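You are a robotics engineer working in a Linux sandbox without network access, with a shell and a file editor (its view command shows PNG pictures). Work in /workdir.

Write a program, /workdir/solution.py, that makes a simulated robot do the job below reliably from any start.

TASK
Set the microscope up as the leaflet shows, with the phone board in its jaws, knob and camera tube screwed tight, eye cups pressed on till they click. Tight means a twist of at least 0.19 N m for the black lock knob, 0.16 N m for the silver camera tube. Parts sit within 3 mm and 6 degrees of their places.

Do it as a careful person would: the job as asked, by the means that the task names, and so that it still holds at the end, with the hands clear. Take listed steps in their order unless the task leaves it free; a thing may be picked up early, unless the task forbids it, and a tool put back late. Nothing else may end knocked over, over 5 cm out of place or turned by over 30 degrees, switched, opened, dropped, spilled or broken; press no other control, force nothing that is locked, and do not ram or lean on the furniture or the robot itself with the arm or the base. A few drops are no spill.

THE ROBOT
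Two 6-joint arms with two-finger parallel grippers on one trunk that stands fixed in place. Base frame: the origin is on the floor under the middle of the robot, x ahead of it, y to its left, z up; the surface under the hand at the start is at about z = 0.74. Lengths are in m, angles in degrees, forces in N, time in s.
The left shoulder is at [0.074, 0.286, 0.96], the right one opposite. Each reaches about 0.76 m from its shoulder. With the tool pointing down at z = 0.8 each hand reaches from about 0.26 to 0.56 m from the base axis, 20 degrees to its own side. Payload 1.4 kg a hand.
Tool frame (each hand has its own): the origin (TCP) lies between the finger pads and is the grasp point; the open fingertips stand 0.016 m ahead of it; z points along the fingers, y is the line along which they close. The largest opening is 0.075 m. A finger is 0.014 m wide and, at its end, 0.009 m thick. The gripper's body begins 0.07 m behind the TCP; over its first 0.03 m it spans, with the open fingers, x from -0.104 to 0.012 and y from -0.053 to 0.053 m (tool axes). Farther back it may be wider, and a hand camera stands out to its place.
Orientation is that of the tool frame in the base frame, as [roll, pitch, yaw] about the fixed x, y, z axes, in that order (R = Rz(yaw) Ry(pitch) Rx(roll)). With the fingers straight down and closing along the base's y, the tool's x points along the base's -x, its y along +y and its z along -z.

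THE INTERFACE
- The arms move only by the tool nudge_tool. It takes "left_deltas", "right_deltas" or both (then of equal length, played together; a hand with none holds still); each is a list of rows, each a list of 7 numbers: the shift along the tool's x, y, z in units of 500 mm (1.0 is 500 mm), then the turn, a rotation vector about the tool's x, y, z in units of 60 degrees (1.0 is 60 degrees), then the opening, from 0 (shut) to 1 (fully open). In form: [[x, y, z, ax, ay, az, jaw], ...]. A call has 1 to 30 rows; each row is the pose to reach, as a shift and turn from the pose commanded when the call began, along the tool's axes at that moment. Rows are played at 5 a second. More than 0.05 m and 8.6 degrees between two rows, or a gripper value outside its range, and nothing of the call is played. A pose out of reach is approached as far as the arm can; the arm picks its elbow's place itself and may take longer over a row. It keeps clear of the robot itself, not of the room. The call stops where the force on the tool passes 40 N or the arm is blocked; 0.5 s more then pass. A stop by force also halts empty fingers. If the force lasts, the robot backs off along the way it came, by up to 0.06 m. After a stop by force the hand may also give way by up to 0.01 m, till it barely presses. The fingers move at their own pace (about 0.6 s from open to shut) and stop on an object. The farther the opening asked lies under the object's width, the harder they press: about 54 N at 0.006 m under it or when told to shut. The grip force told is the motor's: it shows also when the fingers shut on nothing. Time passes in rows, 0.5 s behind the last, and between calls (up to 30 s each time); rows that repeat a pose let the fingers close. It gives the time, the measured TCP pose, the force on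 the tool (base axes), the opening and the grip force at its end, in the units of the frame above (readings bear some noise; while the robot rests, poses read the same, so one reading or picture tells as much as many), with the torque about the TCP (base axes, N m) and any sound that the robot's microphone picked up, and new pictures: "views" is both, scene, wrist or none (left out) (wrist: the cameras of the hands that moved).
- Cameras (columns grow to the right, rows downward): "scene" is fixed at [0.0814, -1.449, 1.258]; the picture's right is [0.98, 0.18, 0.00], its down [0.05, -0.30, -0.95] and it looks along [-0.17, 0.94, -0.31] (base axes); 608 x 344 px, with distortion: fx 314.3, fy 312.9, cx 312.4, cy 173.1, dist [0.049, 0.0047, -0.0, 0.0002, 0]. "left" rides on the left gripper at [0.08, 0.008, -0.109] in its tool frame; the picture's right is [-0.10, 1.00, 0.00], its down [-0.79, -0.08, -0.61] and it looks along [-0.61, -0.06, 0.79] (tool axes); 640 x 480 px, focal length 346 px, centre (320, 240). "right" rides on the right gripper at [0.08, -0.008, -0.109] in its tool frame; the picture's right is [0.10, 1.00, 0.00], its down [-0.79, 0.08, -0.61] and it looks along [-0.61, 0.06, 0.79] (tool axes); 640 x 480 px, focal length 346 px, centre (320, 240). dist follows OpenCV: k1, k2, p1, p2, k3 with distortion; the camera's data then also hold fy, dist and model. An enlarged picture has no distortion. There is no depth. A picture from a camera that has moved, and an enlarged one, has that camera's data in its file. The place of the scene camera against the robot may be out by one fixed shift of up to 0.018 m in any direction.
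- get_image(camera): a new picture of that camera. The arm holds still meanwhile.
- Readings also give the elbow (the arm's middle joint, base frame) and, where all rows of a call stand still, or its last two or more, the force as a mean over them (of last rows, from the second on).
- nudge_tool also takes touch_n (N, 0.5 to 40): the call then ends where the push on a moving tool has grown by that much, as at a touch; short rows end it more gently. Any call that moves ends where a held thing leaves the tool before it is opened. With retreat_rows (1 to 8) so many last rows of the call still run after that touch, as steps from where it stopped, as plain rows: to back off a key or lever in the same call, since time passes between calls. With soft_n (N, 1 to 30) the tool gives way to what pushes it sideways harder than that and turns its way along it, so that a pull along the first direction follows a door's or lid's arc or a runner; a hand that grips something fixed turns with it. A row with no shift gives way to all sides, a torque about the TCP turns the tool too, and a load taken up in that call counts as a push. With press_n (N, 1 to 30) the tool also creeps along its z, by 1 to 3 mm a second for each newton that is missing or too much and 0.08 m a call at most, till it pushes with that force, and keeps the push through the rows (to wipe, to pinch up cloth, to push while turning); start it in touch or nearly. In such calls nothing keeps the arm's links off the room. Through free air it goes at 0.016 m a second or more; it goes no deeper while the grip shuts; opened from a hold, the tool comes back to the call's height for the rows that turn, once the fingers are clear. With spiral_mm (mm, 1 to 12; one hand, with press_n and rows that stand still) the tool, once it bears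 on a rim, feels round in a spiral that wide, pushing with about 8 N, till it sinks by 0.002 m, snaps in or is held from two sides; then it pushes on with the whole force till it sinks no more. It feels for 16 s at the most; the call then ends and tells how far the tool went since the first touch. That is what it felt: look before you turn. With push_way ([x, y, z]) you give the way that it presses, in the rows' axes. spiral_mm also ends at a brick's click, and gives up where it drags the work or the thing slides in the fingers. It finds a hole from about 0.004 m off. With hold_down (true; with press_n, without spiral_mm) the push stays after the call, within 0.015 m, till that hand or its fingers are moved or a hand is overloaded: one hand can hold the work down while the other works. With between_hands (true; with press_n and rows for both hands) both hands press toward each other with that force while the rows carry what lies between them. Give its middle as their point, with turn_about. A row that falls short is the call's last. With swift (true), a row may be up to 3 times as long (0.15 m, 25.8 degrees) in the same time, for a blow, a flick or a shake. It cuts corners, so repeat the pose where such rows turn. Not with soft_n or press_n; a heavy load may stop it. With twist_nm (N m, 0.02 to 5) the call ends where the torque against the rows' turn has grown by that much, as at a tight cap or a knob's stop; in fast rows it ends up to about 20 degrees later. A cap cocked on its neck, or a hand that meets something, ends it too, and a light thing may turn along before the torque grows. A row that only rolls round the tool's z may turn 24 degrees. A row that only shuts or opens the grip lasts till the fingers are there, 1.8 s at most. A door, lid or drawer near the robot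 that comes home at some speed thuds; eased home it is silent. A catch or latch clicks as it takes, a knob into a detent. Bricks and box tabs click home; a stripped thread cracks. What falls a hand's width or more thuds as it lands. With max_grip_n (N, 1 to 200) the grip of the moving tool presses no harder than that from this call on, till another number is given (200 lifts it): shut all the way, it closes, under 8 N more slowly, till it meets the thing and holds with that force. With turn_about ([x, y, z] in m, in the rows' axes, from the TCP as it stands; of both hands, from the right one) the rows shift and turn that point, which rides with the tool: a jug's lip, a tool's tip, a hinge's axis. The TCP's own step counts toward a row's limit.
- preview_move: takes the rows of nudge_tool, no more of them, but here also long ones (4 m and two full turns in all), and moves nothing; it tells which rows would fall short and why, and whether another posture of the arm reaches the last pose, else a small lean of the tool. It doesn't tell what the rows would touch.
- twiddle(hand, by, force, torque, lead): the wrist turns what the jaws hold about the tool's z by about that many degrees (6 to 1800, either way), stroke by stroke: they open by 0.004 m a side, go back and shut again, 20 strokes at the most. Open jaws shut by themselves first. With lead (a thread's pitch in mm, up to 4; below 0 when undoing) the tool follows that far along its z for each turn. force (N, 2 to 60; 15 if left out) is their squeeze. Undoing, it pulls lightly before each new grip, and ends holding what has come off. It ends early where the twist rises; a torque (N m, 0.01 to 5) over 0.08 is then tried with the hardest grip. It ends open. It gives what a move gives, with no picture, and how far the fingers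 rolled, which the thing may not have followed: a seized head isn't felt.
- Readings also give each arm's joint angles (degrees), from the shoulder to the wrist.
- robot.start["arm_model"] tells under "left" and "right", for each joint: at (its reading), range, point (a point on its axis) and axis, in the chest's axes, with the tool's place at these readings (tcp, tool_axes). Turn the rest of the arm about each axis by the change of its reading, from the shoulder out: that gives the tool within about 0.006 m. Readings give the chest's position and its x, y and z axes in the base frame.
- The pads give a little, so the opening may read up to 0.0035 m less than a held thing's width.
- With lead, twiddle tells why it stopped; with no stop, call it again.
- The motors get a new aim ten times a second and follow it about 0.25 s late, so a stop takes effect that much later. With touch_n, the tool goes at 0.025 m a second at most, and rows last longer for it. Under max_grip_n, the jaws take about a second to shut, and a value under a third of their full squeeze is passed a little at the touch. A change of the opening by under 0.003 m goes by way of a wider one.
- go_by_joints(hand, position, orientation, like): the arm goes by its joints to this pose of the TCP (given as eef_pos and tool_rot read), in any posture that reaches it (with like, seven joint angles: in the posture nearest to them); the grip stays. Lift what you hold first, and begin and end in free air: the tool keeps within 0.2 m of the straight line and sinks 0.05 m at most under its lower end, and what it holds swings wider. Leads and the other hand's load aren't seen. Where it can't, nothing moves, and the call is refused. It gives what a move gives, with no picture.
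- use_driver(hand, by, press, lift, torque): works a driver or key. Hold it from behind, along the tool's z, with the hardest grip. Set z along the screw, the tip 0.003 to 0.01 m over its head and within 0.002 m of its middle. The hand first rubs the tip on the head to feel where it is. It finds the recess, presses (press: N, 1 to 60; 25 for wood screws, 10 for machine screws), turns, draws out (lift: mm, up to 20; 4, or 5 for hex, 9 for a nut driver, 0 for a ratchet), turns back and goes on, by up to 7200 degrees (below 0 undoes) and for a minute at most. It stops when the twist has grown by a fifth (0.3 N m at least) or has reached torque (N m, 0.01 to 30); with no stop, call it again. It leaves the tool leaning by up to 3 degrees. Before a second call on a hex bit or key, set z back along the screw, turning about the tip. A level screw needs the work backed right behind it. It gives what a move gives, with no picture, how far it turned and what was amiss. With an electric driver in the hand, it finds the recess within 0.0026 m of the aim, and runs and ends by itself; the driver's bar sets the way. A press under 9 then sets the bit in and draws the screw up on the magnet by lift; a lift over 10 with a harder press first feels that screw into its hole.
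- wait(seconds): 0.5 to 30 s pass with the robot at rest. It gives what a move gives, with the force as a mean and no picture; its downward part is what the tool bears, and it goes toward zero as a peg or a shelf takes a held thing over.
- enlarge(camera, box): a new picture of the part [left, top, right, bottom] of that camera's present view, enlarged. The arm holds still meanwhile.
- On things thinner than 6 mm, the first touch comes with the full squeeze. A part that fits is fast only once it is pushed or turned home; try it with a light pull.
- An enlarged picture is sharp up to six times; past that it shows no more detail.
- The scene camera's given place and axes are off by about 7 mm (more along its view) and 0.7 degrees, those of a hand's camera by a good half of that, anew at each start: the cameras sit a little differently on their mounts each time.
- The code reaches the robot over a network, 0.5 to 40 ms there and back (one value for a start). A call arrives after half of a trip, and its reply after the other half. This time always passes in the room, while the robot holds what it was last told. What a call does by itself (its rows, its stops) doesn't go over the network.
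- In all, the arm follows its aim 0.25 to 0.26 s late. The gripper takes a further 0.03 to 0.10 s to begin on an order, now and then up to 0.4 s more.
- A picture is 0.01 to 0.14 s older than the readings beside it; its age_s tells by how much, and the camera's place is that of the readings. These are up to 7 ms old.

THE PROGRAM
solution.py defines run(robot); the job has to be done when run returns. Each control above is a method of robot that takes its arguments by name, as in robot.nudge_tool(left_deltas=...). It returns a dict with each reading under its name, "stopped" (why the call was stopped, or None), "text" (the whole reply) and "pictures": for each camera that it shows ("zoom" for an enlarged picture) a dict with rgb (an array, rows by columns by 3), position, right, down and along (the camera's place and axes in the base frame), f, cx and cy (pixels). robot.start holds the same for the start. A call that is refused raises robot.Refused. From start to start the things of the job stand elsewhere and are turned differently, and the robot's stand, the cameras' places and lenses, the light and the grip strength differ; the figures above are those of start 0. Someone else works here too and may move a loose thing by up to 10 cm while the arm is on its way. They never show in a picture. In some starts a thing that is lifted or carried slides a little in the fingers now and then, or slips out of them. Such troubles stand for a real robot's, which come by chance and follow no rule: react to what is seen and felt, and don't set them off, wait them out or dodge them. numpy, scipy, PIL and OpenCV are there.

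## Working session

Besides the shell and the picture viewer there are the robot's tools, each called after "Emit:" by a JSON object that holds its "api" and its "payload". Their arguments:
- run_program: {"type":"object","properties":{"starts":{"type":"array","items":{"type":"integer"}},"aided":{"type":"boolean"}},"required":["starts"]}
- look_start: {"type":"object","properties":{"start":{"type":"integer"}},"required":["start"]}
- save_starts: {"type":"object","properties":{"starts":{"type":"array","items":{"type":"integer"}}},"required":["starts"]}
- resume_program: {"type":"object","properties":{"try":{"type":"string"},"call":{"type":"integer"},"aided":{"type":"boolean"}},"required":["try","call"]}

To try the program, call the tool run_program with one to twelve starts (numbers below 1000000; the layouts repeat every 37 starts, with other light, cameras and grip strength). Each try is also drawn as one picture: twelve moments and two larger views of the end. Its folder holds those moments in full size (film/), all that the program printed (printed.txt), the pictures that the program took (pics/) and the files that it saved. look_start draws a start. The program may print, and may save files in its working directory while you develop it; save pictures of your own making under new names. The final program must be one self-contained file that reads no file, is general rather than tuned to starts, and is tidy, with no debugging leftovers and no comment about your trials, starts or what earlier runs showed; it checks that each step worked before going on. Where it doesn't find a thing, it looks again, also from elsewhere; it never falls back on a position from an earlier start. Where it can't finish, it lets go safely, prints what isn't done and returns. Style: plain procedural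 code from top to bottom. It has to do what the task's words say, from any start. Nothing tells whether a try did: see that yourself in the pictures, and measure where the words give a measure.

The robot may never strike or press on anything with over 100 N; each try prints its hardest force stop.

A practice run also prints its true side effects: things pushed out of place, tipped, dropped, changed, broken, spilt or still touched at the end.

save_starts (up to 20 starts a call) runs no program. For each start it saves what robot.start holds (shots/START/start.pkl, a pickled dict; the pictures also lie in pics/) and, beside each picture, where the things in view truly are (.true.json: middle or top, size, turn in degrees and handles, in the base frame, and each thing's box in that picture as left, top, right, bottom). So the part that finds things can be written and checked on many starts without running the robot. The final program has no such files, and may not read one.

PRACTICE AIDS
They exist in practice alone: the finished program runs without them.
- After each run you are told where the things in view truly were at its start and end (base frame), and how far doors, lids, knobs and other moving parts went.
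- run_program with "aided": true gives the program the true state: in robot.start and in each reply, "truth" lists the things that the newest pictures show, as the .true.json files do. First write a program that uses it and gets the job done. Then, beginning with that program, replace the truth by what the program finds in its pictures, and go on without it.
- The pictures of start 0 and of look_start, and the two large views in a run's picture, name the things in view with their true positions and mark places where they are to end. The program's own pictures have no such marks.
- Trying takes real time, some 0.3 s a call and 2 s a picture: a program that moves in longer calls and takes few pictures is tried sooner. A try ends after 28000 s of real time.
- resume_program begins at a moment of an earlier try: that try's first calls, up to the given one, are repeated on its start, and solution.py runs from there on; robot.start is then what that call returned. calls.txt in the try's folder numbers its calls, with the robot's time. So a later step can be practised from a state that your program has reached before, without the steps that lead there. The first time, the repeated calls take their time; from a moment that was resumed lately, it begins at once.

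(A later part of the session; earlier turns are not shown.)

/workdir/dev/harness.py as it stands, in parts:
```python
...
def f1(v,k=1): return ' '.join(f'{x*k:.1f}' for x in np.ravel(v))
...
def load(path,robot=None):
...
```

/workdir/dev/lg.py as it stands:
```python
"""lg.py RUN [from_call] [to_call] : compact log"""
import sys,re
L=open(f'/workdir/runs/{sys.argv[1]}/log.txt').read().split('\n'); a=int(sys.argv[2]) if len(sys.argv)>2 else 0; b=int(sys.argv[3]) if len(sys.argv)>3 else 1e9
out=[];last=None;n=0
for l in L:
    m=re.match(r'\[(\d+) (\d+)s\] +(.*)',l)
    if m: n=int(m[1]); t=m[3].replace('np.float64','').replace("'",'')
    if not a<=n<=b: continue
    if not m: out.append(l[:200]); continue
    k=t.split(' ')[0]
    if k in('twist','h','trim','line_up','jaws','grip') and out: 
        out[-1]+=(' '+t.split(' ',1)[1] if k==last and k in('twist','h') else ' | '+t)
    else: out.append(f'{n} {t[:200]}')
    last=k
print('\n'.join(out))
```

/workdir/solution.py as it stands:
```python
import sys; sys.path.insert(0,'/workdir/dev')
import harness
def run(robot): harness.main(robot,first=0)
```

Emit:
{"api": "run_program", "payload": {"starts": [0,3,5,7], "aided": true}}

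```text
start 0: the program ran to its end; ended at 168 s after 57 calls; force stops 0; side effects: ms stage is still touched; picture: runs/035_start0/film.png
truly, at the start (base frame, m): microscope base middle [0.422, -0.122, 0.773], turned -92.0 degrees; white stage plate middle [0.222, -0.313, 0.745], turned -73.0 degrees; spot lamp middle [0.511, 0.251, 0.749], turned -88.0 degrees; brown board jaw middle [0.248, -0.186, 0.753], turned 45.0 degrees; spot lamp middle [0.33, 0.323, 0.749], turned 129.0 degrees; green phone board middle [0.334, -0.42, 0.754], turned -118.0 degrees; square column middle [0.181, 0.217, 0.817], turned -151.0 degrees; black spacer sleeve middle [0.46, -0.279, 0.764], turned -47.0 degrees; blue focus arm middle [0.487, -0.45, 0.765], turned -154.0 degrees; binocular body middle [0.359, -0.29, 0.802], turned -90.0 degrees; eyepiece middle [0.498, 0.338, 0.766], turned -73.0 degrees; eyepiece middle [0.283, -0.017, 0.766], turned -175.0 degrees; red eyepiece camera middle [0.527, 0.024, 0.768], turned 121.0 degrees; black lock knob middle [0.225, -0.098, 0.749], turned 159.0 degrees; rubber eye cup middle [0.608, 0.078, 0.747], turned 1.0 degrees; rubber eye cup middle [0.556, 0.092, 0.747], turned 7.0 degrees
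truly, at the end (base frame, m): microscope base middle [0.422, -0.122, 0.773], turned -92.0 degrees; white stage plate middle [0.219, -0.312, 0.774], turned -73.0 degrees; spot lamp middle [0.511, 0.251, 0.749], turned -88.0 degrees; brown board jaw middle [0.248, -0.186, 0.753], turned 45.0 degrees; green phone board middle [0.334, -0.42, 0.754], turned -118.0 degrees; square column middle [0.181, 0.217, 0.817], turned -151.0 degrees; black spacer sleeve middle [0.46, -0.279, 0.764], turned -47.0 degrees; blue focus arm middle [0.487, -0.45, 0.765], turned -154.0 degrees; binocular body middle [0.359, -0.29, 0.802], turned -90.0 degrees; eyepiece middle [0.498, 0.338, 0.766], turned -73.0 degrees; red eyepiece camera middle [0.527, 0.024, 0.768], turned 121.0 degrees; rubber eye cup middle [0.608, 0.078, 0.747], turned 1.0 degrees; rubber eye cup middle [0.556, 0.092, 0.747], turned 7.0 degrees; board stand middle [0.334, -0.42, 0.746], turned -118.0 degrees; return label middle [0.37, 0.585, 0.815], turned -90.0 degrees; label feeder middle [0.416, 0.585, 0.777], turned -90.0 degrees
Trying again: the arm found no free way.
Trying again: the arm found no free way.
Trying again: the arm found no free way.
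Trying again: the arm found no free way.
/80_move.py", line 100, in travel
    raise Trouble("the arm found no free way")
lib.Trouble: the arm found no free way

start 3: the program ran to its end; ended at 931 s after 417 calls; force stops 0; side effects: ms lamp2 is still touched; picture: runs/035_start3/film.png
truly, at the start (base frame, m): microscope base middle [0.403, -0.05, 0.773], turned -90.0 degrees; white stage plate middle [0.338, -0.223, 0.745], turned -8.0 degrees; brown board jaw middle [0.42, 0.073, 0.753], turned -84.0 degrees; spot lamp middle [0.351, 0.477, 0.749], turned 63.0 degrees; brown board jaw middle [0.552, 0.072, 0.75], turned -175.0 degrees; spot lamp middle [0.287, 0.268, 0.749], turned -122.0 degrees; green phone board middle [0.287, -0.312, 0.754], turned -94.0 degrees; square column middle [0.563, 0.428, 0.817], turned 155.0 degrees; black spacer sleeve middle [0.559, -0.206, 0.764], turned -141.0 degrees; blue focus arm middle [0.483, -0.363, 0.765], turned 45.0 degrees; binocular body middle [0.582, -0.102, 0.802], turned 5.0 degrees; eyepiece middle [0.291, 0.354, 0.766], turned 41.0 degrees; eyepiece middle [0.443, 0.367, 0.766], turned 89.0 degrees; red eyepiece camera middle [0.658, 0.313, 0.768], turned -2.0 degrees; black lock knob middle [0.477, -0.216, 0.749], turned 133.0 degrees; rubber eye cup middle [0.597, 0.22, 0.747], turned 149.0 degrees
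truly, at the end (base frame, m): microscope base middle [0.403, -0.05, 0.773], turned -90.0 degrees; white stage plate middle [0.37, -0.05, 0.765], turned 90.0 degrees; brown board jaw middle [0.37, -0.011, 0.775], turned 90.0 degrees; brown board jaw middle [0.37, -0.089, 0.775], turned -91.0 degrees; spot lamp middle [0.283, 0.268, 0.779], turned 66.0 degrees; green phone board middle [0.37, -0.049, 0.781], turned -90.0 degrees; square column middle [0.563, 0.428, 0.817], turned 155.0 degrees; black spacer sleeve middle [0.559, -0.206, 0.764], turned -141.0 degrees; blue focus arm middle [0.483, -0.363, 0.765], turned 45.0 degrees; binocular body middle [0.582, -0.102, 0.802], turned 5.0 degrees; eyepiece middle [0.291, 0.354, 0.766], turned 41.0 degrees; eyepiece middle [0.443, 0.367, 0.766], turned 89.0 degrees; red eyepiece camera middle [0.658, 0.313, 0.768], turned -2.0 degrees; black lock knob middle [0.477, -0.216, 0.749], turned 133.0 degrees; rubber eye cup middle [0.597, 0.22, 0.747], turned 149.0 degrees; rubber eye cup middle [0.505, 0.413, 0.747], turned 57.0 degrees
Trying again: the jaw did not go in.
Trying again: the jaw did not go in.
Trying again: the jaw did not go in.
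Trying again: no way was found to bring the lamp to its place.
 way was found to bring the {thing['kind']} to its place")
lib.Trouble: no way was found to bring the lamp to its place

start 5: the program ran to its end; ended at 223 s after 93 calls; force stops 0; side effects: none; picture: runs/035_start5/film.png
truly, at the start (base frame, m): microscope base middle [0.409, -0.129, 0.773], turned 178.0 degrees; white stage plate middle [0.315, -0.322, 0.745], turned -84.0 degrees; brown board jaw middle [0.341, 0.375, 0.753], turned -12.0 degrees; spot lamp middle [0.617, 0.206, 0.749], turned -136.0 degrees; brown board jaw middle [0.561, 0.122, 0.75], turned -117.0 degrees; spot lamp middle [0.558, 0.051, 0.749], turned 72.0 degrees; green phone board middle [0.283, -0.471, 0.754], turned -89.0 degrees; square column middle [0.418, 0.379, 0.817], turned -64.0 degrees; black spacer sleeve middle [0.475, -0.439, 0.764], turned -13.0 degrees; blue focus arm middle [0.68, -0.495, 0.765], turned 80.0 degrees; binocular body middle [0.459, -0.336, 0.802], turned -95.0 degrees; eyepiece middle [0.42, 0.2, 0.771], turned -90.0 degrees; eyepiece middle [0.579, -0.085, 0.766], turned 5.0 degrees; red eyepiece camera middle [0.589, -0.016, 0.768], turned 165.0 degrees; black lock knob middle [0.573, -0.251, 0.749], turned 98.0 degrees; silver camera tube middle [0.368, 0.276, 0.757], turned 149.0 degrees
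truly, at the end (base frame, m): microscope base middle [0.409, -0.129, 0.773], turned 178.0 degrees; white stage plate middle [0.41, -0.095, 0.765], turned -2.0 degrees; spot lamp middle [0.617, 0.206, 0.749], turned -136.0 degrees; brown board jaw middle [0.561, 0.122, 0.75], turned -117.0 degrees; spot lamp middle [0.558, 0.051, 0.749], turned 72.0 degrees; green phone board middle [0.283, -0.471, 0.754], turned -89.0 degrees; square column middle [0.418, 0.379, 0.817], turned -64.0 degrees; black spacer sleeve middle [0.475, -0.439, 0.764], turned -13.0 degrees; blue focus arm middle [0.68, -0.495, 0.765], turned 80.0 degrees; binocular body middle [0.459, -0.336, 0.802], turned -95.0 degrees; eyepiece middle [0.42, 0.2, 0.771], turned -90.0 degrees; eyepiece middle [0.579, -0.085, 0.766], turned 5.0 degrees; red eyepiece camera middle [0.589, -0.016, 0.768], turned 165.0 degrees; black lock knob middle [0.573, -0.251, 0.749], turned 98.0 degrees; silver camera tube middle [0.368, 0.276, 0.757], turned 149.0 degrees; label feeder middle [0.516, 0.535, 0.777], turned -90.0 degrees
Trying again: the arm found no free way.
Trying again: the arm found no free way.
Trying again: the arm found no free way.
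Trying again: the arm found no free way.
/80_move.py", line 100, in travel
    raise Trouble("the arm found no free way")
lib.Trouble: the arm found no free way

start 7: the program ran to its end; ended at 243 s after 93 calls; force stops 0; side effects: none; picture: runs/035_start7/film.png
truly, at the start (base frame, m): microscope base middle [0.454, -0.15, 0.773], turned -90.0 degrees; white stage plate middle [0.397, -0.328, 0.745], turned -70.0 degrees; brown board jaw middle [0.364, 0.261, 0.753], turned 15.0 degrees; spot lamp middle [0.433, 0.277, 0.749], turned 110.0 degrees; brown board jaw middle [0.538, 0.34, 0.753], turned -162.0 degrees; spot lamp middle [0.369, -0.022, 0.749], turned -10.0 degrees; green phone board middle [0.412, -0.485, 0.754], turned -68.0 degrees; square column middle [0.623, 0.055, 0.817], turned 134.0 degrees; blue focus arm middle [0.555, -0.512, 0.765], turned 49.0 degrees; binocular body middle [0.529, -0.35, 0.802], turned -166.0 degrees; eyepiece middle [0.335, 0.099, 0.766], turned 137.0 degrees; eyepiece middle [0.471, 0.339, 0.766], turned 30.0 degrees; red eyepiece camera middle [0.63, 0.216, 0.768], turned 45.0 degrees; black lock knob middle [0.423, -0.582, 0.749], turned 108.0 degrees; rubber eye cup middle [0.388, 0.395, 0.747], turned -91.0 degrees; silver camera tube middle [0.655, 0.125, 0.757], turned 28.0 degrees
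truly, at the end (base frame, m): microscope base middle [0.454, -0.15, 0.773], turned -90.0 degrees; white stage plate middle [0.42, -0.15, 0.765], turned 90.0 degrees; spot lamp middle [0.433, 0.277, 0.749], turned 110.0 degrees; brown board jaw middle [0.419, -0.111, 0.775], turned 91.0 degrees; spot lamp middle [0.369, -0.022, 0.749], turned -10.0 degrees; green phone board middle [0.412, -0.485, 0.754], turned -68.0 degrees; square column middle [0.623, 0.055, 0.817], turned 134.0 degrees; black spacer sleeve middle [0.653, -0.173, 0.764], turned 152.0 degrees; blue focus arm middle [0.555, -0.512, 0.765], turned 49.0 degrees; binocular body middle [0.529, -0.35, 0.802], turned -166.0 degrees; eyepiece middle [0.335, 0.099, 0.766], turned 137.0 degrees; eyepiece middle [0.471, 0.339, 0.766], turned 30.0 degrees; red eyepiece camera middle [0.63, 0.216, 0.768], turned 45.0 degrees; black lock knob middle [0.423, -0.582, 0.749], turned 108.0 degrees; packing insert middle [0.47, 0.12, 0.75], turned -90.0 degrees; microscope leaflet middle [0.811, -0.057, 0.873], turned -92.0 degrees
Trying again: no way was found to bring the jaw to its place.
o way was found to bring the {thing['kind']} to its place")
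lib.Trouble: no way was found to bring the jaw to its place
```

```bash
cd /workdir; for s in 0 5 7; do echo "== $s"; python dev/lg.py 035_start$s 45 | grep -v FOUND | cut -c1-170 | head -50; done
```

```text
== 0
49 STATE s0 missing []
49 MOVE plate (right, (3.97), [(0, 1, 207), (1, 1, 207)], tilt, 8, -23.2 16.3 150.3 20.3 84.1 51.0)
49 PRINT Trying again: the arm found no free way.
49 MOVE plate (right, (5.09), [(0, 1, 207), (1, 1, 207)], tilt, 8, -23.2 16.3 150.3 20.3 84.1 51.0)
49 PRINT Trying again: the arm found no free way.
49 MOVE plate (right, (6.21), [(0, 1, 207), (1, 1, 207)], tilt, 8, -23.2 16.3 150.3 20.3 84.1 51.0)
49 PRINT Trying again: the arm found no free way.
49 MOVE plate (right, (6.67), [(0, 1, 209), (1, 1, 209)], tilt, 23, -31.2 28.9 139.9 30.7 75.1 41.0)
50 FAR -70.3 50.6 26.3 -44.4 -26.7 -21.5 None
53 look plate 0.94/0.4 [0.4 0.3 0.2 | 0.0 0.0 0.1] err 3.4 -0.6 0.0
54 follow 37.0 off(world) 0.5 -0.8 -0.2 ang 0.3 F 0.3 -2.6 4.3 | jaws 55.1 54.0
56 follow 30.0 off(world) -1.1 0.6 -1.2 ang 0.1 F -0.8 -0.4 -4.1 | grip (0.79, slid, 1.1)
57 look plate 0.78/0.7 [0.6 0.1 0.2 | -0.1 -0.4 0.1] err 4.3 -0.6 0.0
57 MOVE plate (right, (2.62), [(1, 1, 230)], tilt, 22, 40.4 56.6 75.1 65.0 105.6 -44.1)
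57 PRINT Trying again: the arm found no free way.
57 Traceback (most recent call last):
  File "/workdir/dev/harness.py", line 98, in main
    G['do_step'](w,*step); dump(w,f's{i+1}'); say(f'STATE s{i+1} after',step[0])
    ~~~~~~~~~~~~^^^^^^^^^
  File "/workdir/src/90_run.py", line 36, in do_step
    fit_one(world, parts, free_seats(world, kind, host_kind, poses), depth * MM)
    ~~~~~~~^^^^^^^^^^^^^^^^^^^^^^^^^^^^^^^^^^^^^^^^^^^^^^^^^^^^^^^^^^^^^^^^^^^^^
  File "/workdir/src/85_work.py", line 441, in fit_one
    carry_out(world, thing, move)
    ~~~~~~~~~^^^^^^^^^^^^^^^^^^^^
  File "/workdir/src/85_work.py", line 396, in carry_out
    elif lower_into(world, thing, move):
         ~~~~~~~~~~^^^^^^^^^^^^^^^^^^^^
  File "/workdir/src/85_work.py", line 210, in lower_into
    travel(world, hand, reading_for(world, hand, tool_at(depth + 0.002)) - [0, 1.7, 0, 0, 0, 0])
    ~~~~~~^^^^^^^^^^^^^^^^^^^^^^^^^^^^^^^^^^^^^^^^^^^^^^^^^^^^^^^^^^^^^^^^^^^^^^^^^^^^^^^^^^^^^^
  File "/workdir/src/80_move.py", line 100, in travel
    raise Trouble("the arm found no free way")
lib.Trouble: the arm found no free way


== 5
47 STATE s0 missing []
47 MOVE plate (right, (3.59), [(0, 1, 206), (1, 1, 206)], tilt, 0, -14.3 24.2 133.8 24.2 89.6 69.6)
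49 look plate 0.92/0.5 [0.3 0.7 0.1 | -0.0 -0.1 0.2] err -0.5 -1.0 -0.1
50 follow 37.0 off(world) 0.6 -0.7 -0.2 ang 0.3 F 0.8 -0.8 2.1 | jaws 54.8 53.0
52 follow 30.0 off(world) -2.9 0.7 -1.2 ang 0.8 F -0.3 0.5 -2.8 | grip (0.86, slid, 2.1)
53 look plate 0.86/0.6 [0.2 0.0 0.1 | 0.1 0.4 0.1] err -0.5 -0.9 0.7
53 MOVE plate (right, (1.32), [(1, 1, 230)], tilt, 0, 26.7 50.7 78.6 52.5 88.6 28.6) | grip (0.93, slid, 0.5)
55 look base 0.80/1.1 err -3.0 2.3 0.3 | line_up miss 1.39
65 follow 8.2 off(world) 0.3 0.4 5.6 ang 0.1 F -2.3 -1.2 6.2 | h -0.4 -0.4 | jaws 67.1 0.0
67 follow 45.0 off(world) -3.2 -1.9 -4.6 ang 0.7 F -0.7 0.0 -1.8
68 look plate 0.85/0.9 [0.1 -0.6 1.1 | 0.1 -0.1 0.2] err -3.2 2.1 1.4
68 STATE s1 after plate
68 MOVE jaw (left, (3.79), [(0, 0, 451), (1, 0, 451)], tilt, 38, -21.0 11.6 157.5 -24.2 73.0 -33.7)
71 FAR 5.7 5.6 4.0 -5.3 -3.8 -6.8 None
72 REFUSED go_by_joints it found no way there; nothing moved
73 FAR 5.6 5.6 3.9 -4.9 -3.9 -6.7 None
74 REFUSED go_by_joints it found no way there; nothing moved
75 FAR 5.6 5.6 3.8 -4.9 -3.9 -6.7 None
75 PRINT Trying again: the arm found no free way.
75 MOVE jaw (left, (4.52), [(0, 0, 451), (1, 0, 451)], tilt, 38, -21.0 11.6 157.5 -24.2 73.0 -33.7)
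77 FAR 5.6 5.6 3.8 -5.0 -3.8 -6.5 None
78 REFUSED go_by_joints it found no way there; nothing moved
79 FAR 5.5 5.6 3.7 -4.9 -3.8 -6.5 None
80 REFUSED go_by_joints it found no way there; nothing moved
81 FAR 5.5 5.6 3.6 -4.9 -3.8 -6.5 None
81 PRINT Trying again: the arm found no free way.
81 MOVE jaw (left, (5.24), [(0, 0, 451), (1, 0, 451)], tilt, 38, -21.0 11.6 157.5 -24.2 73.0 -33.7)
83 FAR 5.4 5.6 3.6 -4.9 -3.9 -6.5 None
84 REFUSED go_by_joints it found no way there; nothing moved
85 FAR 5.3 5.6 3.6 -4.9 -3.9 -6.6 None
86 REFUSED go_by_joints it found no way there; nothing moved
87 FAR 5.3 5.6 3.6 -4.9 -3.9 -6.6 None
87 PRINT Trying again: the arm found no free way.
87 MOVE jaw (left, (5.97), [(0, 0, 451), (1, 0, 451)], tilt, 38, -21.0 11.6 157.5 -24.2 73.0 -33.7)
89 FAR 5.3 5.6 3.6 -4.9 -3.8 -6.5 None
90 REFUSED go_by_joints it found no way there; nothing moved
91 FAR 5.3 5.5 3.5 -4.8 -3.8 -6.5 None
92 REFUSED go_by_joints it found no way there; nothing moved
93 FAR 5.3 5.5 3.5 -4.8 -3.8 -6.5 None
93 PRINT Trying again: the arm found no free way.
93 Traceback (most recent call last):
  File "/workdir/dev/harness.py", line 98, in main
    G['do_step'](w,*step); dump(w,f's{i+1}'); say(f'STATE s{i+1} after',step[0])
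    ~~~~~~~~~~~~^^^^^^^^^
  File "/workdir/src/90_run.py", line 36, in do_step
    fit_one(world, parts, free_seats(world, kind, host_kind, poses), depth * MM)
    ~~~~~~~^^^^^^^^^^^^^^^^^^^^^^^^^^^^^^^^^^^^^^^^^^^^^^^^^^^^^^^^^^^^^^^^^^^^^
  File "/workdir/src/85_work.py", line 441, in fit_one
    carry_out(world, thing, move)
    ~~~~~~~~~^^^^^^^^^^^^^^^^^^^^
== 7
47 STATE s0 missing []
47 MOVE plate (right, (3.56), [(0, 1, 206), (1, 1, 206)], tilt, 0, -10.4 39.2 106.6 37.9 90.2 57.9)
49 look plate 0.94/1.2 [-0.7 2.3 0.2 | 0.0 -0.1 -0.0] err 11.9 14.7 -0.0
50 follow 37.0 off(world) 0.7 -0.3 -0.1 ang 0.4 F -0.1 -1.3 2.4 | jaws 55.0 59.1
52 follow 30.0 off(world) -3.4 0.7 -2.8 ang 0.8 F -0.3 -0.2 -3.7 | grip (0.92, slid, 2.9)
53 look plate 0.92/1.1 [0.3 0.1 0.2 | 0.3 0.2 0.3] err 11.5 14.7 0.4
53 MOVE plate (right, (1.3), [(1, 1, 230)], tilt, 1, 28.0 44.3 91.0 47.5 89.6 -62.8) | grip (0.94, slid, 0.6)
56 look base 0.64/2.3 err 4.1 17.5 0.2 | line_up miss 0.61
64 follow 8.2 off(world) 0.3 -0.2 6.5 ang 0.2 F -0.8 -0.5 7.4 | h 0.5 0.5 | jaws 66.9 0.2
66 follow 45.0 off(world) -3.7 -1.9 -3.1 ang 0.8 F 0.3 -1.1 -1.6
67 look plate 0.94/1.1 [-0.4 0.6 1.0 | -0.7 -0.2 0.2] err 5.1 16.6 0.7
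67 STATE s1 after plate
67 MOVE jaw (left, (3.26), [(0, 0, 213), (1, 0, 213)], tilt, 22, -5.5 43.9 93.6 18.2 92.8 18.4)
72 look jaw 0.79/0.8 [0.3 -0.1 0.1 | 0.1 -0.3 0.1] err -13.1 22.3 0.3
73 follow 37.0 off(world) -2.4 -1.6 -2.1 ang 0.7 F -5.4 -1.7 1.8 | trim -1.0 -1.0 -0.6 | jaws 44.7 58.7
76 follow 30.0 off(world) -4.6 -0.8 -5.0 ang 1.1 F -0.8 0.0 -2.5 | grip (0.89, slid, 4.6)
77 look jaw 0.90/1.0 [0.1 0.3 0.6 | 0.6 0.6 -0.4] err -13.9 22.6 0.2
77 MOVE jaw (left, (2.12), [(1, 0, 960)], tilt, 23, 45.7 58.3 59.8 41.6 71.4 -34.9) | grip (0.88, slid, 0.2)
79 look base 0.76/2.7 err 5.2 17.3 0.3 ; plate 0.93/0.7 | line_up miss 1.48
89 follow 11.0 off(world) -0.4 -0.1 3.1 ang 0.5 F 0.8 -0.9 4.5 | h -0.9 -0.9
90 follow 3.1 off(world) -0.2 -0.0 4.9 ang 0.5 F 2.7 -1.2 5.8 | h -1.1 | jaws 56.9 0.1
92 follow 45.0 off(world) -1.0 1.4 -3.6 ang 0.8 F 4.9 -6.2 -0.8
93 look jaw 0.81/2.0 [0.7 -0.4 1.3 | 0.1 -3.0 0.7] err 4.2 17.5 0.4
93 MOVE jaw None
93 MOVE jaw None
93 MOVE jaw None
93 MOVE jaw None
93 MOVE jaw None
93 MOVE jaw None
93 MOVE jaw None
93 PRINT Trying again: no way was found to bring the jaw to its place.
93 Traceback (most recent call last):
  File "/workdir/dev/harness.py", line 98, in main
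    G['do_step'](w,*step); dump(w,f's{i+1}'); say(f'STATE s{i+1} after',step[0])
    ~~~~~~~~~~~~^^^^^^^^^
  File "/workdir/src/90_run.py", line 36, in do_step
    fit_one(world, parts, free_seats(world, kind, host_kind, poses), depth * MM)
    ~~~~~~~^^^^^^^^^^^^^^^^^^^^^^^^^^^^^^^^^^^^^^^^^^^^^^^^^^^^^^^^^^^^^^^^^^^^^
  File "/workdir/src/85_work.py", line 446, in fit_one
    raise Trouble(f"no way was found to bring the {thing['kind']} to its place")
lib.Trouble: no way was found to bring the jaw to its place
```

```bash
cd /workdir && python dev/lg.py 035_start3 45 | grep -v FOUND | cut -c1-150 | grep -v "follow" | head -150
```

```text
47 STATE s0 missing []
47 MOVE plate (right, (3.58), [(0, 1, 206), (1, 1, 206)], tilt, 0, 11.4 33.4 117.1 32.5 89.0 21.8)
49 look plate 0.91/0.5 [0.1 -0.3 0.2 | -0.0 -0.1 0.2] err 4.5 -0.7 -0.1
53 look plate 0.87/0.7 [0.0 0.1 0.1 | 0.1 0.3 0.3] err 4.0 -0.1 0.5
53 MOVE plate (right, (1.32), [(1, 1, 230)], tilt, 0, 42.2 46.8 85.4 50.0 88.4 -45.6) | grip (0.90, slid, 0.6)
55 look base 0.78/1.4 err 2.6 0.7 0.1 | line_up miss 2.52
67 look base 0.79/2.0 err 2.5 0.4 0.1 | line_up miss 1.49
80 look plate 0.82/0.8 [0.4 -0.3 0.9 | -0.1 -0.4 0.2] err 2.1 0.2 1.0
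80 STATE s1 after plate
80 MOVE jaw (right, (12.41), [(0, 1, 199), (24, 1, 199), (24, 1, 208), (2, 1, 208)], tilt, 39, 39.9 73.4 42.7 31.2 109.2 29.5)
82 look jaw 0.79/0.7 [0.0 0.2 0.0 | -0.3 0.3 0.0] err 1.6 4.1 -0.7
87 look jaw 0.74/0.8 [-1.1 0.2 0.9 | 0.3 1.9 0.0] err 2.0 4.4 -0.1
87 MOVE jaw (right, (9.66), [(24, 1, 960), (24, 1, 208), (2, 1, 208)], tilt, 39, -12.6 30.1 127.1 16.2 128.1 76.7) | grip (0.74, slid, 0.2)
90 look 
94 look jaw 0.83/0.4 [0.1 -0.3 0.6 | -0.0 0.6 -0.0] err 8.1 -2.7 -0.8
94 MOVE jaw (right, (6.38), [(0, 1, 208), (2, 1, 208)], tilt, 30, -42.4 56.2 85.3 62.0 67.0 46.3)
96 look jaw 0.68/0.8 [-0.3 -0.3 -1.4 | 0.5 -0.1 0.2] err 7.9 -1.5 -0.6
100 look jaw 0.84/0.6 [-0.3 -0.2 -1.6 | -0.2 0.1 -0.2] err 8.3 -1.3 0.2
100 MOVE jaw (right, (1.72), [(2, 1, 960)], tilt, 60, 12.8 32.1 127.2 2.6 30.3 -63.8) | grip (0.55, slid, 1.7)
103 look base 0.57/1.3 err 2.8 0.9 -0.1 ; plate 0.73/1.2 ; jaw 0.72/0.7 [0.3 -0.0 -0.2 | -0.1 1.2 0.2] err 2.7 2.6 -0.3 | line_up miss 0.30
112 look jaw 0.81/2.4 [-0.2 -3.0 -0.2 | -0.5 -0.2 0.7] err 4.8 0.2 -0.5
112 MOVE jaw (left, (9.59), [(0, 0, 407), (196, 0, 407), (196, 0, 168), (1, 0, 168)], tilt, 8, 35.9 46.4 87.4 38.9 85.2 -47.6)
118 look jaw 0.74/0.4 [0.0 -0.2 -0.0 | 0.0 0.2 0.2] err 0.3 2.0 0.6
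122 look jaw 0.86/3.3 [1.2 -0.2 -10.0 | 0.0 1.0 0.2] err 0.8 3.4 3.2
122 MOVE jaw (left, (7.35), [(196, 0, 960), (196, 0, 168), (1, 0, 168)], tilt, 6, 14.1 17.5 131.2 28.0 85.0 -76.1) | grip (0.79, slid, 0.9)
124 look tray 0.91/1.5 [-1.3 0.7 0.4 | 0.1 -0.0 0.2] err -1.6 3.0 0.4 | line_up miss 0.27
130 look tray 0.90/1.7 [0.0 0.7 1.3 | 0.2 -0.1 0.1] | line_up miss 0.16
148 look tray 0.91/1.2 [-0.5 1.2 1.0 | 0.2 -0.0 0.0] | line_up miss 0.41
166 look tray 0.91/1.0 [0.6 0.9 0.9 | 0.1 -0.1 0.0] | line_up miss 0.63
185 PRINT Trying again: the jaw did not go in.
185 MOVE jaw (left, (7.82), [(198, 0, 960), (198, 0, 168), (1, 0, 168)], tilt, 6, 20.3 20.2 127.2 33.1 96.9 110.2) | grip (0.82, slid, 0.9)
188 look tray 0.91/1.1 [1.2 1.0 0.5 | 0.1 -0.1 -0.0] | line_up miss 0.26
195 look tray 0.90/1.2 [0.0 0.4 0.8 | 0.1 0.0 -0.0] | line_up miss 0.28
211 look tray 0.89/1.0 [0.7 0.8 0.9 | 0.1 -0.1 -0.0] | line_up miss 1.54
227 look tray 0.91/1.5 [-0.9 1.1 1.0 | 0.2 0.1 0.2] | line_up miss 0.23
242 PRINT Trying again: the jaw did not go in.
242 MOVE jaw (left, (8.41), [(201, 0, 960), (201, 1, 452), (1, 1, 452)], tilt, 6, 23.3 24.6 120.4 27.4 93.6 23.2) | grip (0.75, slid, 1.0)
244 look tray 0.92/1.5 [2.1 0.6 0.2 | 0.1 -0.2 -0.4] | line_up miss 0.29
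249 look tray 0.91/2.4 [-1.5 0.9 0.9 | 0.2 0.0 0.4] | line_up miss 0.30
263 look tray 0.92/1.4 [1.3 0.7 0.7 | 0.2 -0.1 -0.3] | line_up miss 0.46
284 look tray 0.92/1.3 [-0.6 0.8 0.7 | 0.1 -0.1 0.3] | line_up miss 3.00
306 PRINT Trying again: the jaw did not go in.
306 MOVE jaw (left, (8.75), [(200, 0, 960), (200, 0, 217), (1, 0, 217)], tilt, 6, 30.0 22.9 122.9 29.1 85.4 -59.9) | grip (0.81, slid, 2.9)
308 look tray 0.93/1.2 [1.5 0.8 0.7 | 0.1 -0.1 -0.2] err -2.3 2.6 0.5 ; jaw 0.81/1.2 [-0.6 0.0 -2.4 | 0.0 0.4 -0.1] err -1.5 2.3 2.0 | line_up miss 0.
316 look tray 0.93/1.3 [-0.8 0.3 0.6 | 0.1 0.1 0.2] err -2.1 2.6 0.5 ; jaw 0.83/1.9 [-1.8 0.1 -1.2 | 0.0 2.9 -0.0] err -1.2 1.5 1.4 | line_up miss 0.4
328 look tray 0.93/1.1 [-0.7 0.6 0.8 | 0.1 0.0 0.1] err -2.0 2.6 0.6 | line_up miss 0.43
344 look tray 0.93/1.0 [-0.1 0.3 0.8 | 0.1 0.0 0.1] err -2.0 2.6 0.6 | line_up miss 0.27
365 look jaw 0.78/1.6 [1.1 -0.4 -0.5 | 0.1 2.1 -0.6] err -1.3 0.7 -0.1
365 MOVE jaw (left, (3.97), [(0, 0, 217), (1, 0, 217)], tilt, 9, 11.8 20.9 132.4 23.1 81.7 101.5)
368 look jaw 0.69/1.5 [0.9 -0.2 0.8 | -0.2 -1.0 0.1] err -1.1 1.4 0.8
372 look jaw 0.69/1.4 [-0.5 0.2 -0.5 | 0.2 -0.5 -0.2] err -2.5 1.0 0.4
372 MOVE jaw (left, (1.13), [(1, 0, 960)], tilt, 7, 51.6 60.1 57.8 65.8 94.9 -38.0) | grip (0.70, slid, 0.7)
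375 look base 0.68/1.5 err 2.7 1.4 -0.3 ; plate 0.86/2.2 | line_up miss 0.43
382 look jaw 0.79/0.3 [0.2 -0.2 -0.1 | 0.1 0.1 -0.1] err 1.4 1.4 -0.9
382 STATE s2 after jaw
382 MOVE board (right, (3.36), [(0, 1, 455), (1, 1, 455)], tilt, 8, 1.5 15.9 142.8 23.2 81.6 -82.7)
388 look board 0.63/0.3 [0.2 -0.3 0.0 | 0.1 0.0 0.0] err 6.1 -1.5 0.0
393 look board 0.75/0.5 [-0.2 -0.0 0.1 | -0.2 0.0 -0.0] err 5.3 -1.7 0.1
393 MOVE board (right, (1.11), [(1, 1, 480)], tilt, 7, 40.2 40.7 92.3 44.1 82.9 -47.8) | grip (0.66, slid, 0.3)
395 look base 0.77/1.4 err 2.4 1.4 -0.3 ; plate 0.70/1.3 | line_up miss 0.55
408 look board 0.51/0.5 [-0.2 0.2 0.0 | -0.5 0.2 0.4] err 2.1 0.4 -0.0
408 STATE s3 after board
408 MOVE lamp (left, (12.81), [(0, 0, 284), (60, 0, 284), (60, 0, 280), (2, 0, 280)], tilt, 15, 12.2 8.6 153.9 4.2 80.3 -51.3)
413 look lamp 0.64/0.7 [-0.0 0.4 -1.2 | 0.1 -0.0 0.1] err -3.3 0.2 -0.2
417 look lamp 0.52/0.6 [0.4 -0.0 0.3 | 0.1 -0.2 -0.0] err -3.6 0.1 -0.1
417 MOVE lamp None
417 MOVE lamp None
417 MOVE lamp None
417 MOVE lamp None
417 MOVE lamp None
417 MOVE lamp None
417 MOVE lamp None
417 PRINT Trying again: no way was found to bring the lamp to its place.
417 Traceback (most recent call last):
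  File "/workdir/dev/harness.py", line 98, in main
    G['do_step'](w,*step); dump(w,f's{i+1}'); say(f'STATE s{i+1} after',step[0])
    ~~~~~~~~~~~~^^^^^^^^^
  File "/workdir/src/90_run.py", line 36, in do_step
    fit_one(world, parts, free_seats(world, kind, host_kind, poses), depth * MM)
    ~~~~~~~^^^^^^^^^^^^^^^^^^^^^^^^^^^^^^^^^^^^^^^^^^^^^^^^^^^^^^^^^^^^^^^^^^^^^
  File "/workdir/src/85_work.py", line 446, in fit_one
    raise Trouble(f"no way was found to bring the {thing['kind']} to its place")
lib.Trouble: no way was found to bring the lamp to its place
```

```bash
cd /workdir && for s in 0 3 5 7; do echo "== $s"; stat -c '%y' runs/035_start$s/v*.pkl | sort | sed -n '1p;$p'; grep -E "STATE|Trace|MOVE" runs/035_start$s/log.txt | cut -c1-40 | awk '{printf "%s %s %s %s; ", $1,$2,$3,$4}'; echo; done; ls runs/035_start3 | head -30; head -5 runs/035_start3/calls.txt | cut -c1-200
```

```text
== 0
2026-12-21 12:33:23.753072233 +0000
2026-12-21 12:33:34.119943442 +0000
[49 257s] STATE s0; [49 258s] MOVE plate; [49 260s] MOVE plate; [49 262s] MOVE plate; [49 264s] MOVE plate; [57 300s] MOVE plate; [57 303s] Traceback (most; G['do_step'](w,*step); dump(w,f's{i+  ; 
== 3
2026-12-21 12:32:53.053954382 +0000
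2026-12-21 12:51:29.027980488 +0000
[47 272s] STATE s0; [47 274s] MOVE plate; [53 303s] MOVE plate; [80 366s] STATE s1; [80 387s] MOVE jaw; [87 429s] MOVE jaw; [94 465s] MOVE jaw; [100 481s] MOVE jaw; [112 527s] MOVE jaw; [122 563s] MOVE jaw; [185 681s] MOVE jaw; [242 858s] MOVE jaw; [306 1054s] MOVE jaw; [365 1225s] MOVE jaw; [372 1249s] MOVE jaw; [382 1283s] STATE s2; [382 1284s] MOVE board; [393 1315s] MOVE board; [408 1364s] STATE s3; [408 1373s] MOVE lamp; [417 1419s] MOVE lamp; [417 1431s] MOVE lamp; [417 1440s] MOVE lamp; [417 1450s] MOVE lamp; [417 1459s] MOVE lamp; [417 1468s] MOVE lamp; [417 1478s] MOVE lamp; [417 1478s] Traceback (most; G['do_step'](w,*step); dump(w,f's{i+  ; 
== 5
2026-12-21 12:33:05.138335110 +0000
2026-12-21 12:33:55.294493390 +0000
[47 284s] STATE s0; [47 285s] MOVE plate; [53 316s] MOVE plate; [68 356s] STATE s1; [68 358s] MOVE jaw; [75 378s] MOVE jaw; [81 387s] MOVE jaw; [87 397s] MOVE jaw; [93 405s] Traceback (most; G['do_step'](w,*step); dump(w,f's{i+  ; 
== 7
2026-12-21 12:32:51.885001301 +0000
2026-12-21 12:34:57.807946326 +0000
[47 271s] STATE s0; [47 273s] MOVE plate; [53 303s] MOVE plate; [67 339s] STATE s1; [67 341s] MOVE jaw; [77 374s] MOVE jaw; [93 445s] MOVE jaw; [93 471s] MOVE jaw; [93 497s] MOVE jaw; [93 522s] MOVE jaw; [93 556s] MOVE jaw; [93 581s] MOVE jaw; [93 606s] MOVE jaw; [93 606s] Traceback (most; G['do_step'](w,*step); dump(w,f's{i+  ; 
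calls.txt
film
film.png
log.txt
pics
printed.txt
rec.pkl
s0.pkl
s1.pkl
s2.pkl
s3.pkl
search47.pkl
solution.py
truth.pkl
v100.pkl
v103.pkl
v112.pkl
v118.pkl
v122.pkl
v124.pkl
v130.pkl
v148.pkl
v166.pkl
v188.pkl
v195.pkl
v211.pkl
v227.pkl
v244.pkl
v249.pkl
v263.pkl
1 1.4 s go_by_joints
2 5.4 s nudge_tool
3 6.5 s go_by_joints
4 7.5 s nudge_tool
5 8.4 s nudge_tool
```

```bash
cd /workdir && python dev/lg.py 035_start3 117 186 | cut -c1-170; python dev/lg.py 035_start3 53 80 | cut -c1-170
```

```text
118 look jaw 0.74/0.4 [0.0 -0.2 -0.0 | 0.0 0.2 0.2] err 0.3 2.0 0.6
119 follow 37.0 off(world) 1.4 1.2 -0.9 ang 0.3 F 1.6 0.2 2.9 | jaws 45.1 59.5
121 follow 30.0 off(world) -3.5 3.0 -3.3 ang 0.8 F -0.4 0.2 -1.9 | grip (0.86, slid, 17.8)
122 look jaw 0.86/3.3 [1.2 -0.2 -10.0 | 0.0 1.0 0.2] err 0.8 3.4 3.2
122 MOVE jaw (left, (7.35), [(196, 0, 960), (196, 0, 168), (1, 0, 168)], tilt, 6, 14.1 17.5 131.2 28.0 85.0 -76.1) | grip (0.79, slid, 0.9)
124 look tray 0.91/1.5 [-1.3 0.7 0.4 | 0.1 -0.0 0.2] err -1.6 3.0 0.4 | line_up miss 0.27
128 follow 11.0 off(world) 1.8 0.1 14.6 ang 0.8 F -4.8 -1.0 18.5 | h 10.6
129 follow 12.5 off(world) -3.5 0.4 -2.8 ang 0.7 F -0.5 -1.4 -1.7 | grip (0.77, slid, 0.9)
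130 look tray 0.90/1.7 [0.0 0.7 1.3 | 0.2 -0.1 0.1] | line_up miss 0.16
135 follow 11.0 off(world) 1.4 -0.3 14.2 ang 0.8 F -3.4 0.5 17.5 | h 10.2
136 follow 12.8 off(world) -1.2 0.4 0.7 ang 0.4 F -0.9 -1.0 -2.4 | line_up miss 1.85
146 follow 11.0 off(world) 2.9 -1.2 14.7 ang 0.8 F -3.2 -0.6 16.6 | h 10.7
147 follow 12.7 off(world) -3.8 0.9 -2.3 ang 0.7 F 0.2 -0.1 -2.6 | grip (0.75, slid, 1.0)
148 look tray 0.91/1.2 [-0.5 1.2 1.0 | 0.2 -0.0 0.0] | line_up miss 0.41
155 follow 11.0 off(world) 1.9 -0.6 14.2 ang 0.5 F -3.3 -1.4 17.8 | h 10.2
156 follow 13.0 off(world) -2.7 1.3 -0.6 ang 0.5 F 0.5 0.7 -2.6 | line_up miss 0.63
164 follow 11.0 off(world) 2.6 -0.6 14.5 ang 0.7 F -2.1 0.3 17.0 | h 10.5
165 follow 12.8 off(world) -3.0 1.3 -1.6 ang 0.5 F -1.7 1.1 -3.1 | grip (0.77, slid, 1.0)
166 look tray 0.91/1.0 [0.6 0.9 0.9 | 0.1 -0.1 0.0] | line_up miss 0.63
173 follow 11.0 off(world) 1.6 0.0 13.9 ang 1.0 F -3.6 -0.3 18.5 | h 9.9
174 follow 13.2 off(world) -3.7 -0.1 -1.2 ang 0.5 F 0.7 -0.6 -2.9 | line_up miss 1.18
184 follow 11.0 off(world) 0.4 -0.8 14.3 ang 0.7 F -4.8 -0.4 18.0 | h 10.3
185 follow 12.7 off(world) -3.9 0.8 -1.5 ang 0.6 F 0.0 -1.1 -3.4
185 PRINT Trying again: the jaw did not go in.
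185 MOVE jaw (left, (7.82), [(198, 0, 960), (198, 0, 168), (1, 0, 168)], tilt, 6, 20.3 20.2 127.2 33.1 96.9 110.2)
53 grip (0.87, slid, 1.6)
53 look plate 0.87/0.7 [0.0 0.1 0.1 | 0.1 0.3 0.3] err 4.0 -0.1 0.5
53 MOVE plate (right, (1.32), [(1, 1, 230)], tilt, 0, 42.2 46.8 85.4 50.0 88.4 -45.6) | grip (0.90, slid, 0.6)
55 look base 0.78/1.4 err 2.6 0.7 0.1 | line_up miss 2.52
65 follow 8.2 off(world) 1.7 2.4 9.4 ang 0.3 F 1.6 1.8 8.4 | h 3.4
66 follow 15.1 off(world) -2.6 -2.1 -4.5 ang 0.8 F -0.5 -0.3 -4.1 | grip (0.89, slid, 0.8)
67 look base 0.79/2.0 err 2.5 0.4 0.1 | line_up miss 1.49
77 follow 8.2 off(world) 0.2 -0.6 5.3 ang 0.3 F -1.0 0.5 5.2 | h -0.7 -0.7 | jaws 66.7 0.1
79 follow 45.0 off(world) -1.7 -2.1 -4.1 ang 0.6 F -1.5 -0.4 -2.2
80 look plate 0.82/0.8 [0.4 -0.3 0.9 | -0.1 -0.4 0.2] err 2.1 0.2 1.0
80 STATE s1 after plate
80 MOVE jaw (right, (12.41), [(0, 1, 199), (24, 1, 199), (24, 1, 208), (2, 1, 208)], tilt, 39, 39.9 73.4 42.7 31.2 109.2 29.5)
```

```bash
cd /workdir && ls runs | tr '\n' ' '; grep -l preview runs/*/solution.py dev/*.py tmp/*.py 2>/dev/null; for r in $(grep -l preview runs/*/solution.py); do d=$(dirname $r); echo "== $d"; head -c 1500 $d/printed.txt; done
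```

```text
002_start1 003_start0 004_start0 005_start0 006_start2 006_start6 007_start2 007_start6 008_start6 009_start2 010_start2 011_start0 011_start1 011_start10 011_start12 011_start13 011_start14 011_start16 011_start2 011_start3 011_start4 011_start5 011_start7 012_start0 012_start14 012_start2 012_start5 013_start0 013_start2 014_start0 015_start0 016_start0 016_start2 017_start0 017_start2 018_start2 019_start2 020_start2 021_start2 022_start2 023_start2 024_start2 025_start2 026_start2 027_start2 028_start2 029_start2 030_start2 031_start2 032_start2 033_start2 034_start0 034_start1 034_start10 034_start3 034_start4 034_start5 034_start6 034_start7 034_start8 034_start9 035_start0 035_start3 035_start5 035_start7 runs/014_start0/solution.py
runs/015_start0/solution.py
== runs/014_start0
[[ -3. -45. 156.  33.  90. -16.]
 [ -6. -38. 149.  40.  91. -16.]
 [ -9. -32. 142.  46.  91. -17.]]
right hand would fall short: row 1, 2, 3, 4, 5, 6, 7, 8, 9 (row 1: the arm would meet the robot's body; short by 0.017 m and 6.0 degrees; another posture of the arm reaches the last pose)
clock: 2.1
left_eef_pos: [0.2692, 0.0506, 0.9639]
left_tool_rot: [179.9, 0.7, 179.4]
left_force: [1.1, -0.5, -0.6]
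left_wrist_torque: [0.0, 0.03, 0.02]
left_width: 0.0749
left_gripper_force: 0.0
left_joint angles: [44.9, 17.9, 0.0, 87.3, 74.3, 90.6, 44.3]
left_elbow: [0.1312, 0.23, 1.2108]
right_eef_pos: [0.2464, -0.3124, 0.8763]
right_tool_rot: [-167.8, 38.3, -161.0]
right_force: [-1.0, 0.0, -1.1]
right_wrist_torque: [0.0, -0.01, -0.02]
right_width: 0.0752
right_gripper_force: 0.0
right_joint angles: [-0.4, -50.8, 0.0, 163.5, 27.4, 89.9, -15.1]
right_elbow: [-0.1245, -0.3004, 1.1303]
right hand out of reach, approached as far as the arm can: row 1 (row 1: the arm would meet the robot's body; short by 0.017 m and 6.0 degrees)
right joints allow a turn about the tool's z of: [0.0, -70.0]
chest position: [-0.0, 0.0001, 0.9599]
chest axes: [[1.0, 0.0, 0.0], [0.0, 1.0, 0.0], [0.0, 0.0, 1.0]]
== runs/015_start0
```

View /workdir/runs/035_start5/film.png

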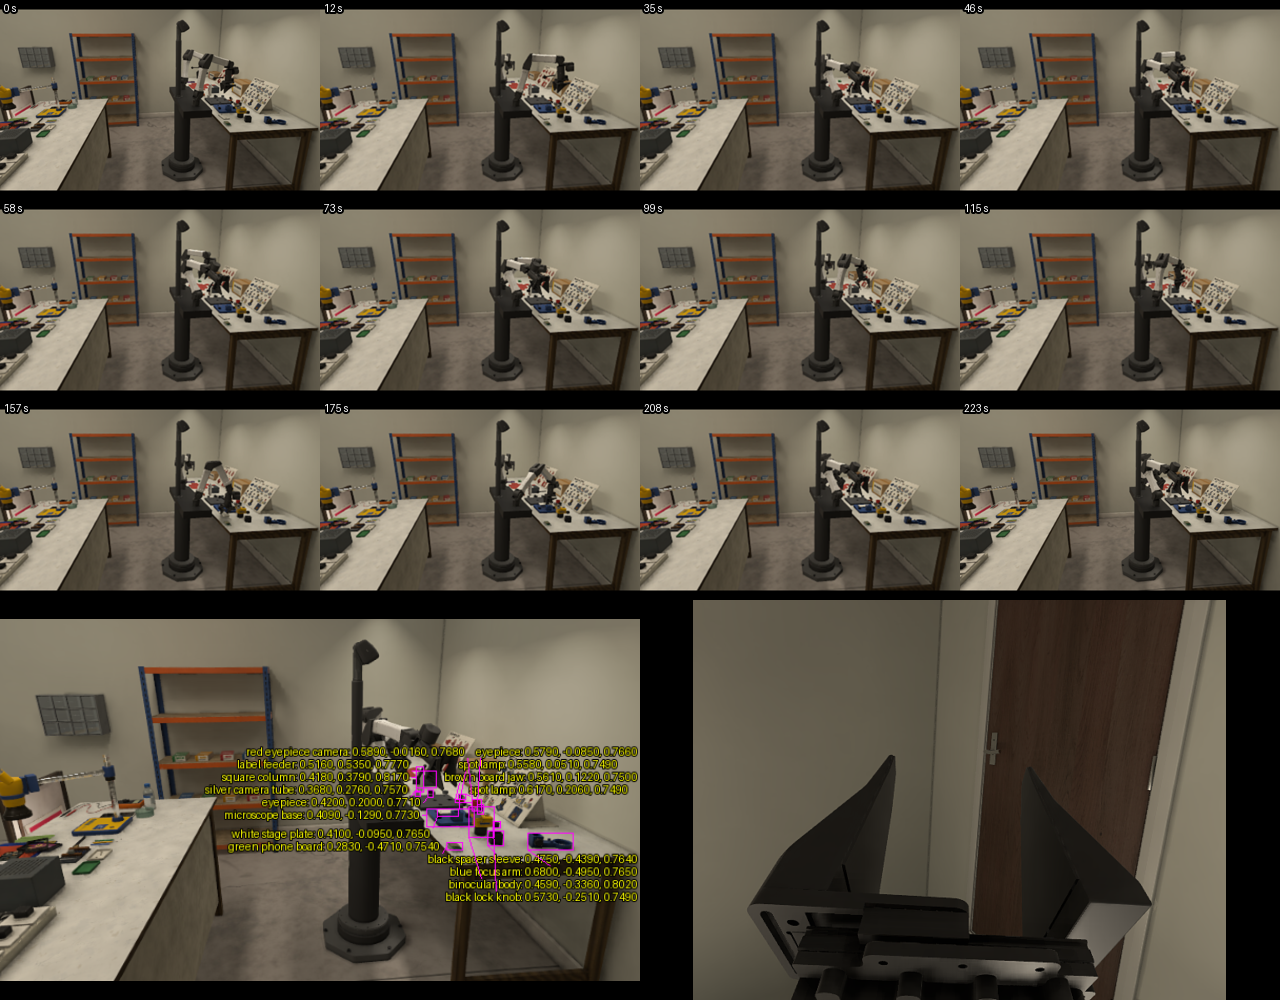

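```bash
cd /workdir && cat runs/015_start0/solution.py; ls runs/015_start0; grep -l "015_start0" tmp/*.py dev/*.py; python - <<'EOF'
import sys; sys.path.insert(0,'dev')
from harness import *
for run,a,b in (('035_start5',68,74),('035_start0',47,53)):
    for n,h,aims,read,load_,F,T,wd in pickle.load(open(f'runs/{run}/rec.pkl','rb')):
        if a<=n<=b: print(run,n,h,len(aims),'first',f1(aims[0]),'last',f1(aims[-1]),'read',f1(read))
EOF
```

```text
import sys; sys.path.insert(0,'/workdir/dev')
import harness
from harness import *
def run(robot):
    w=new_world(robot); take_bearings(w,'left'); play(w,'left',rows_between('left',w['left']['read'],PARK))
    h='right'; q0=np.array([0,15,90,50,90,0.]); M=forward(h,q0)
    robot.go_by_joints(hand=h,position=M[:3,3].tolist(),like=np.insert(q0,2,0).tolist(),orientation=Rotation.from_matrix(M[:3,:3]).as_euler('xyz',degrees=True).tolist())
    rng=np.random.default_rng(0); out=[]
    while len(out)<260:
        T=shift(rng.uniform(.12,.3),rng.uniform(-.6,.25),rng.uniform(.75,1.05))@turn('z',rng.uniform(-180,180))@turn('y',180-rng.uniform(0,60))@turn('z',rng.uniform(-180,180))
        q=joints_for(h,T)
        if slack_of(q)<0: continue
        Q=np.linspace(q0,q,31)[1:]
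        steps=inverse(M)@forward(h,Q)
        if angle_of(steps).max()>170: continue
        rows=np.c_[steps[:,:3,3]/.5,Rotation.from_matrix(steps[:,:3,:3]).as_rotvec(degrees=True)/60,np.ones(30)]
        out.append((Q,robot.preview_move(right_deltas=rows.tolist())['text']))
    pickle.dump(out,open('prev.pkl','wb'))
calls.txt
film
film.png
pics
prev.pkl
printed.txt
solution.py
tmp/t3.py
035_start5 68 right 2 first 26.6 45.7 74.3 60.4 88.8 28.5 last 26.6 45.7 74.3 60.4 88.8 28.5 read 26.7 47.1 75.9 59.3 88.8 28.5
035_start5 69 right 28 first 26.7 45.7 75.9 61.0 88.8 28.5 last -62.3 -38.4 135.6 21.3 90.1 -0.5 read -61.7 -37.8 134.5 23.0 90.8 0.2
035_start5 71 left 15 first -61.1 -36.7 136.6 20.6 88.7 -1.5 last -25.0 -3.8 159.9 -9.5 70.2 -38.1 read -30.8 -9.5 155.9 -4.1 74.1 -31.3
035_start5 73 left 1 first -25.0 -3.8 159.9 -9.5 70.2 -38.1 last -25.0 -3.8 159.9 -9.5 70.2 -38.1 read -30.7 -9.4 156.0 -4.5 74.1 -31.4
035_start0 47 right 2 first 5.3 24.3 82.2 73.6 70.4 64.0 last 5.3 24.3 82.2 73.6 70.4 64.0 read 5.9 23.6 82.0 74.3 71.3 63.4
035_start0 48 right 12 first 7.4 22.1 83.1 73.3 73.3 62.8 last 36.5 11.5 95.4 63.0 103.5 59.7 read 36.6 10.6 94.8 64.1 102.9 60.3
035_start0 49 right 2 first 36.5 11.5 95.4 63.0 103.5 59.7 last 36.5 11.5 95.4 63.0 103.5 59.7 read 36.6 10.6 94.8 63.8 102.9 60.3
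035_start0 50 right 24 first 36.6 8.3 95.8 65.6 102.9 60.3 last -33.9 22.1 135.3 42.5 75.9 38.5 read 36.5 -28.4 109.0 86.9 102.6 59.9
035_start0 52 right 15 first 25.1 -32.4 113.1 83.0 98.6 56.8 last -33.9 22.1 135.3 42.5 75.9 38.5 read -33.8 21.4 134.9 43.7 76.7 38.8
035_start0 53 right 2 first -33.9 22.1 135.3 42.5 75.9 38.5 last -33.9 22.1 135.3 42.5 75.9 38.5 read -33.8 21.5 135.0 42.9 76.6 38.9
```

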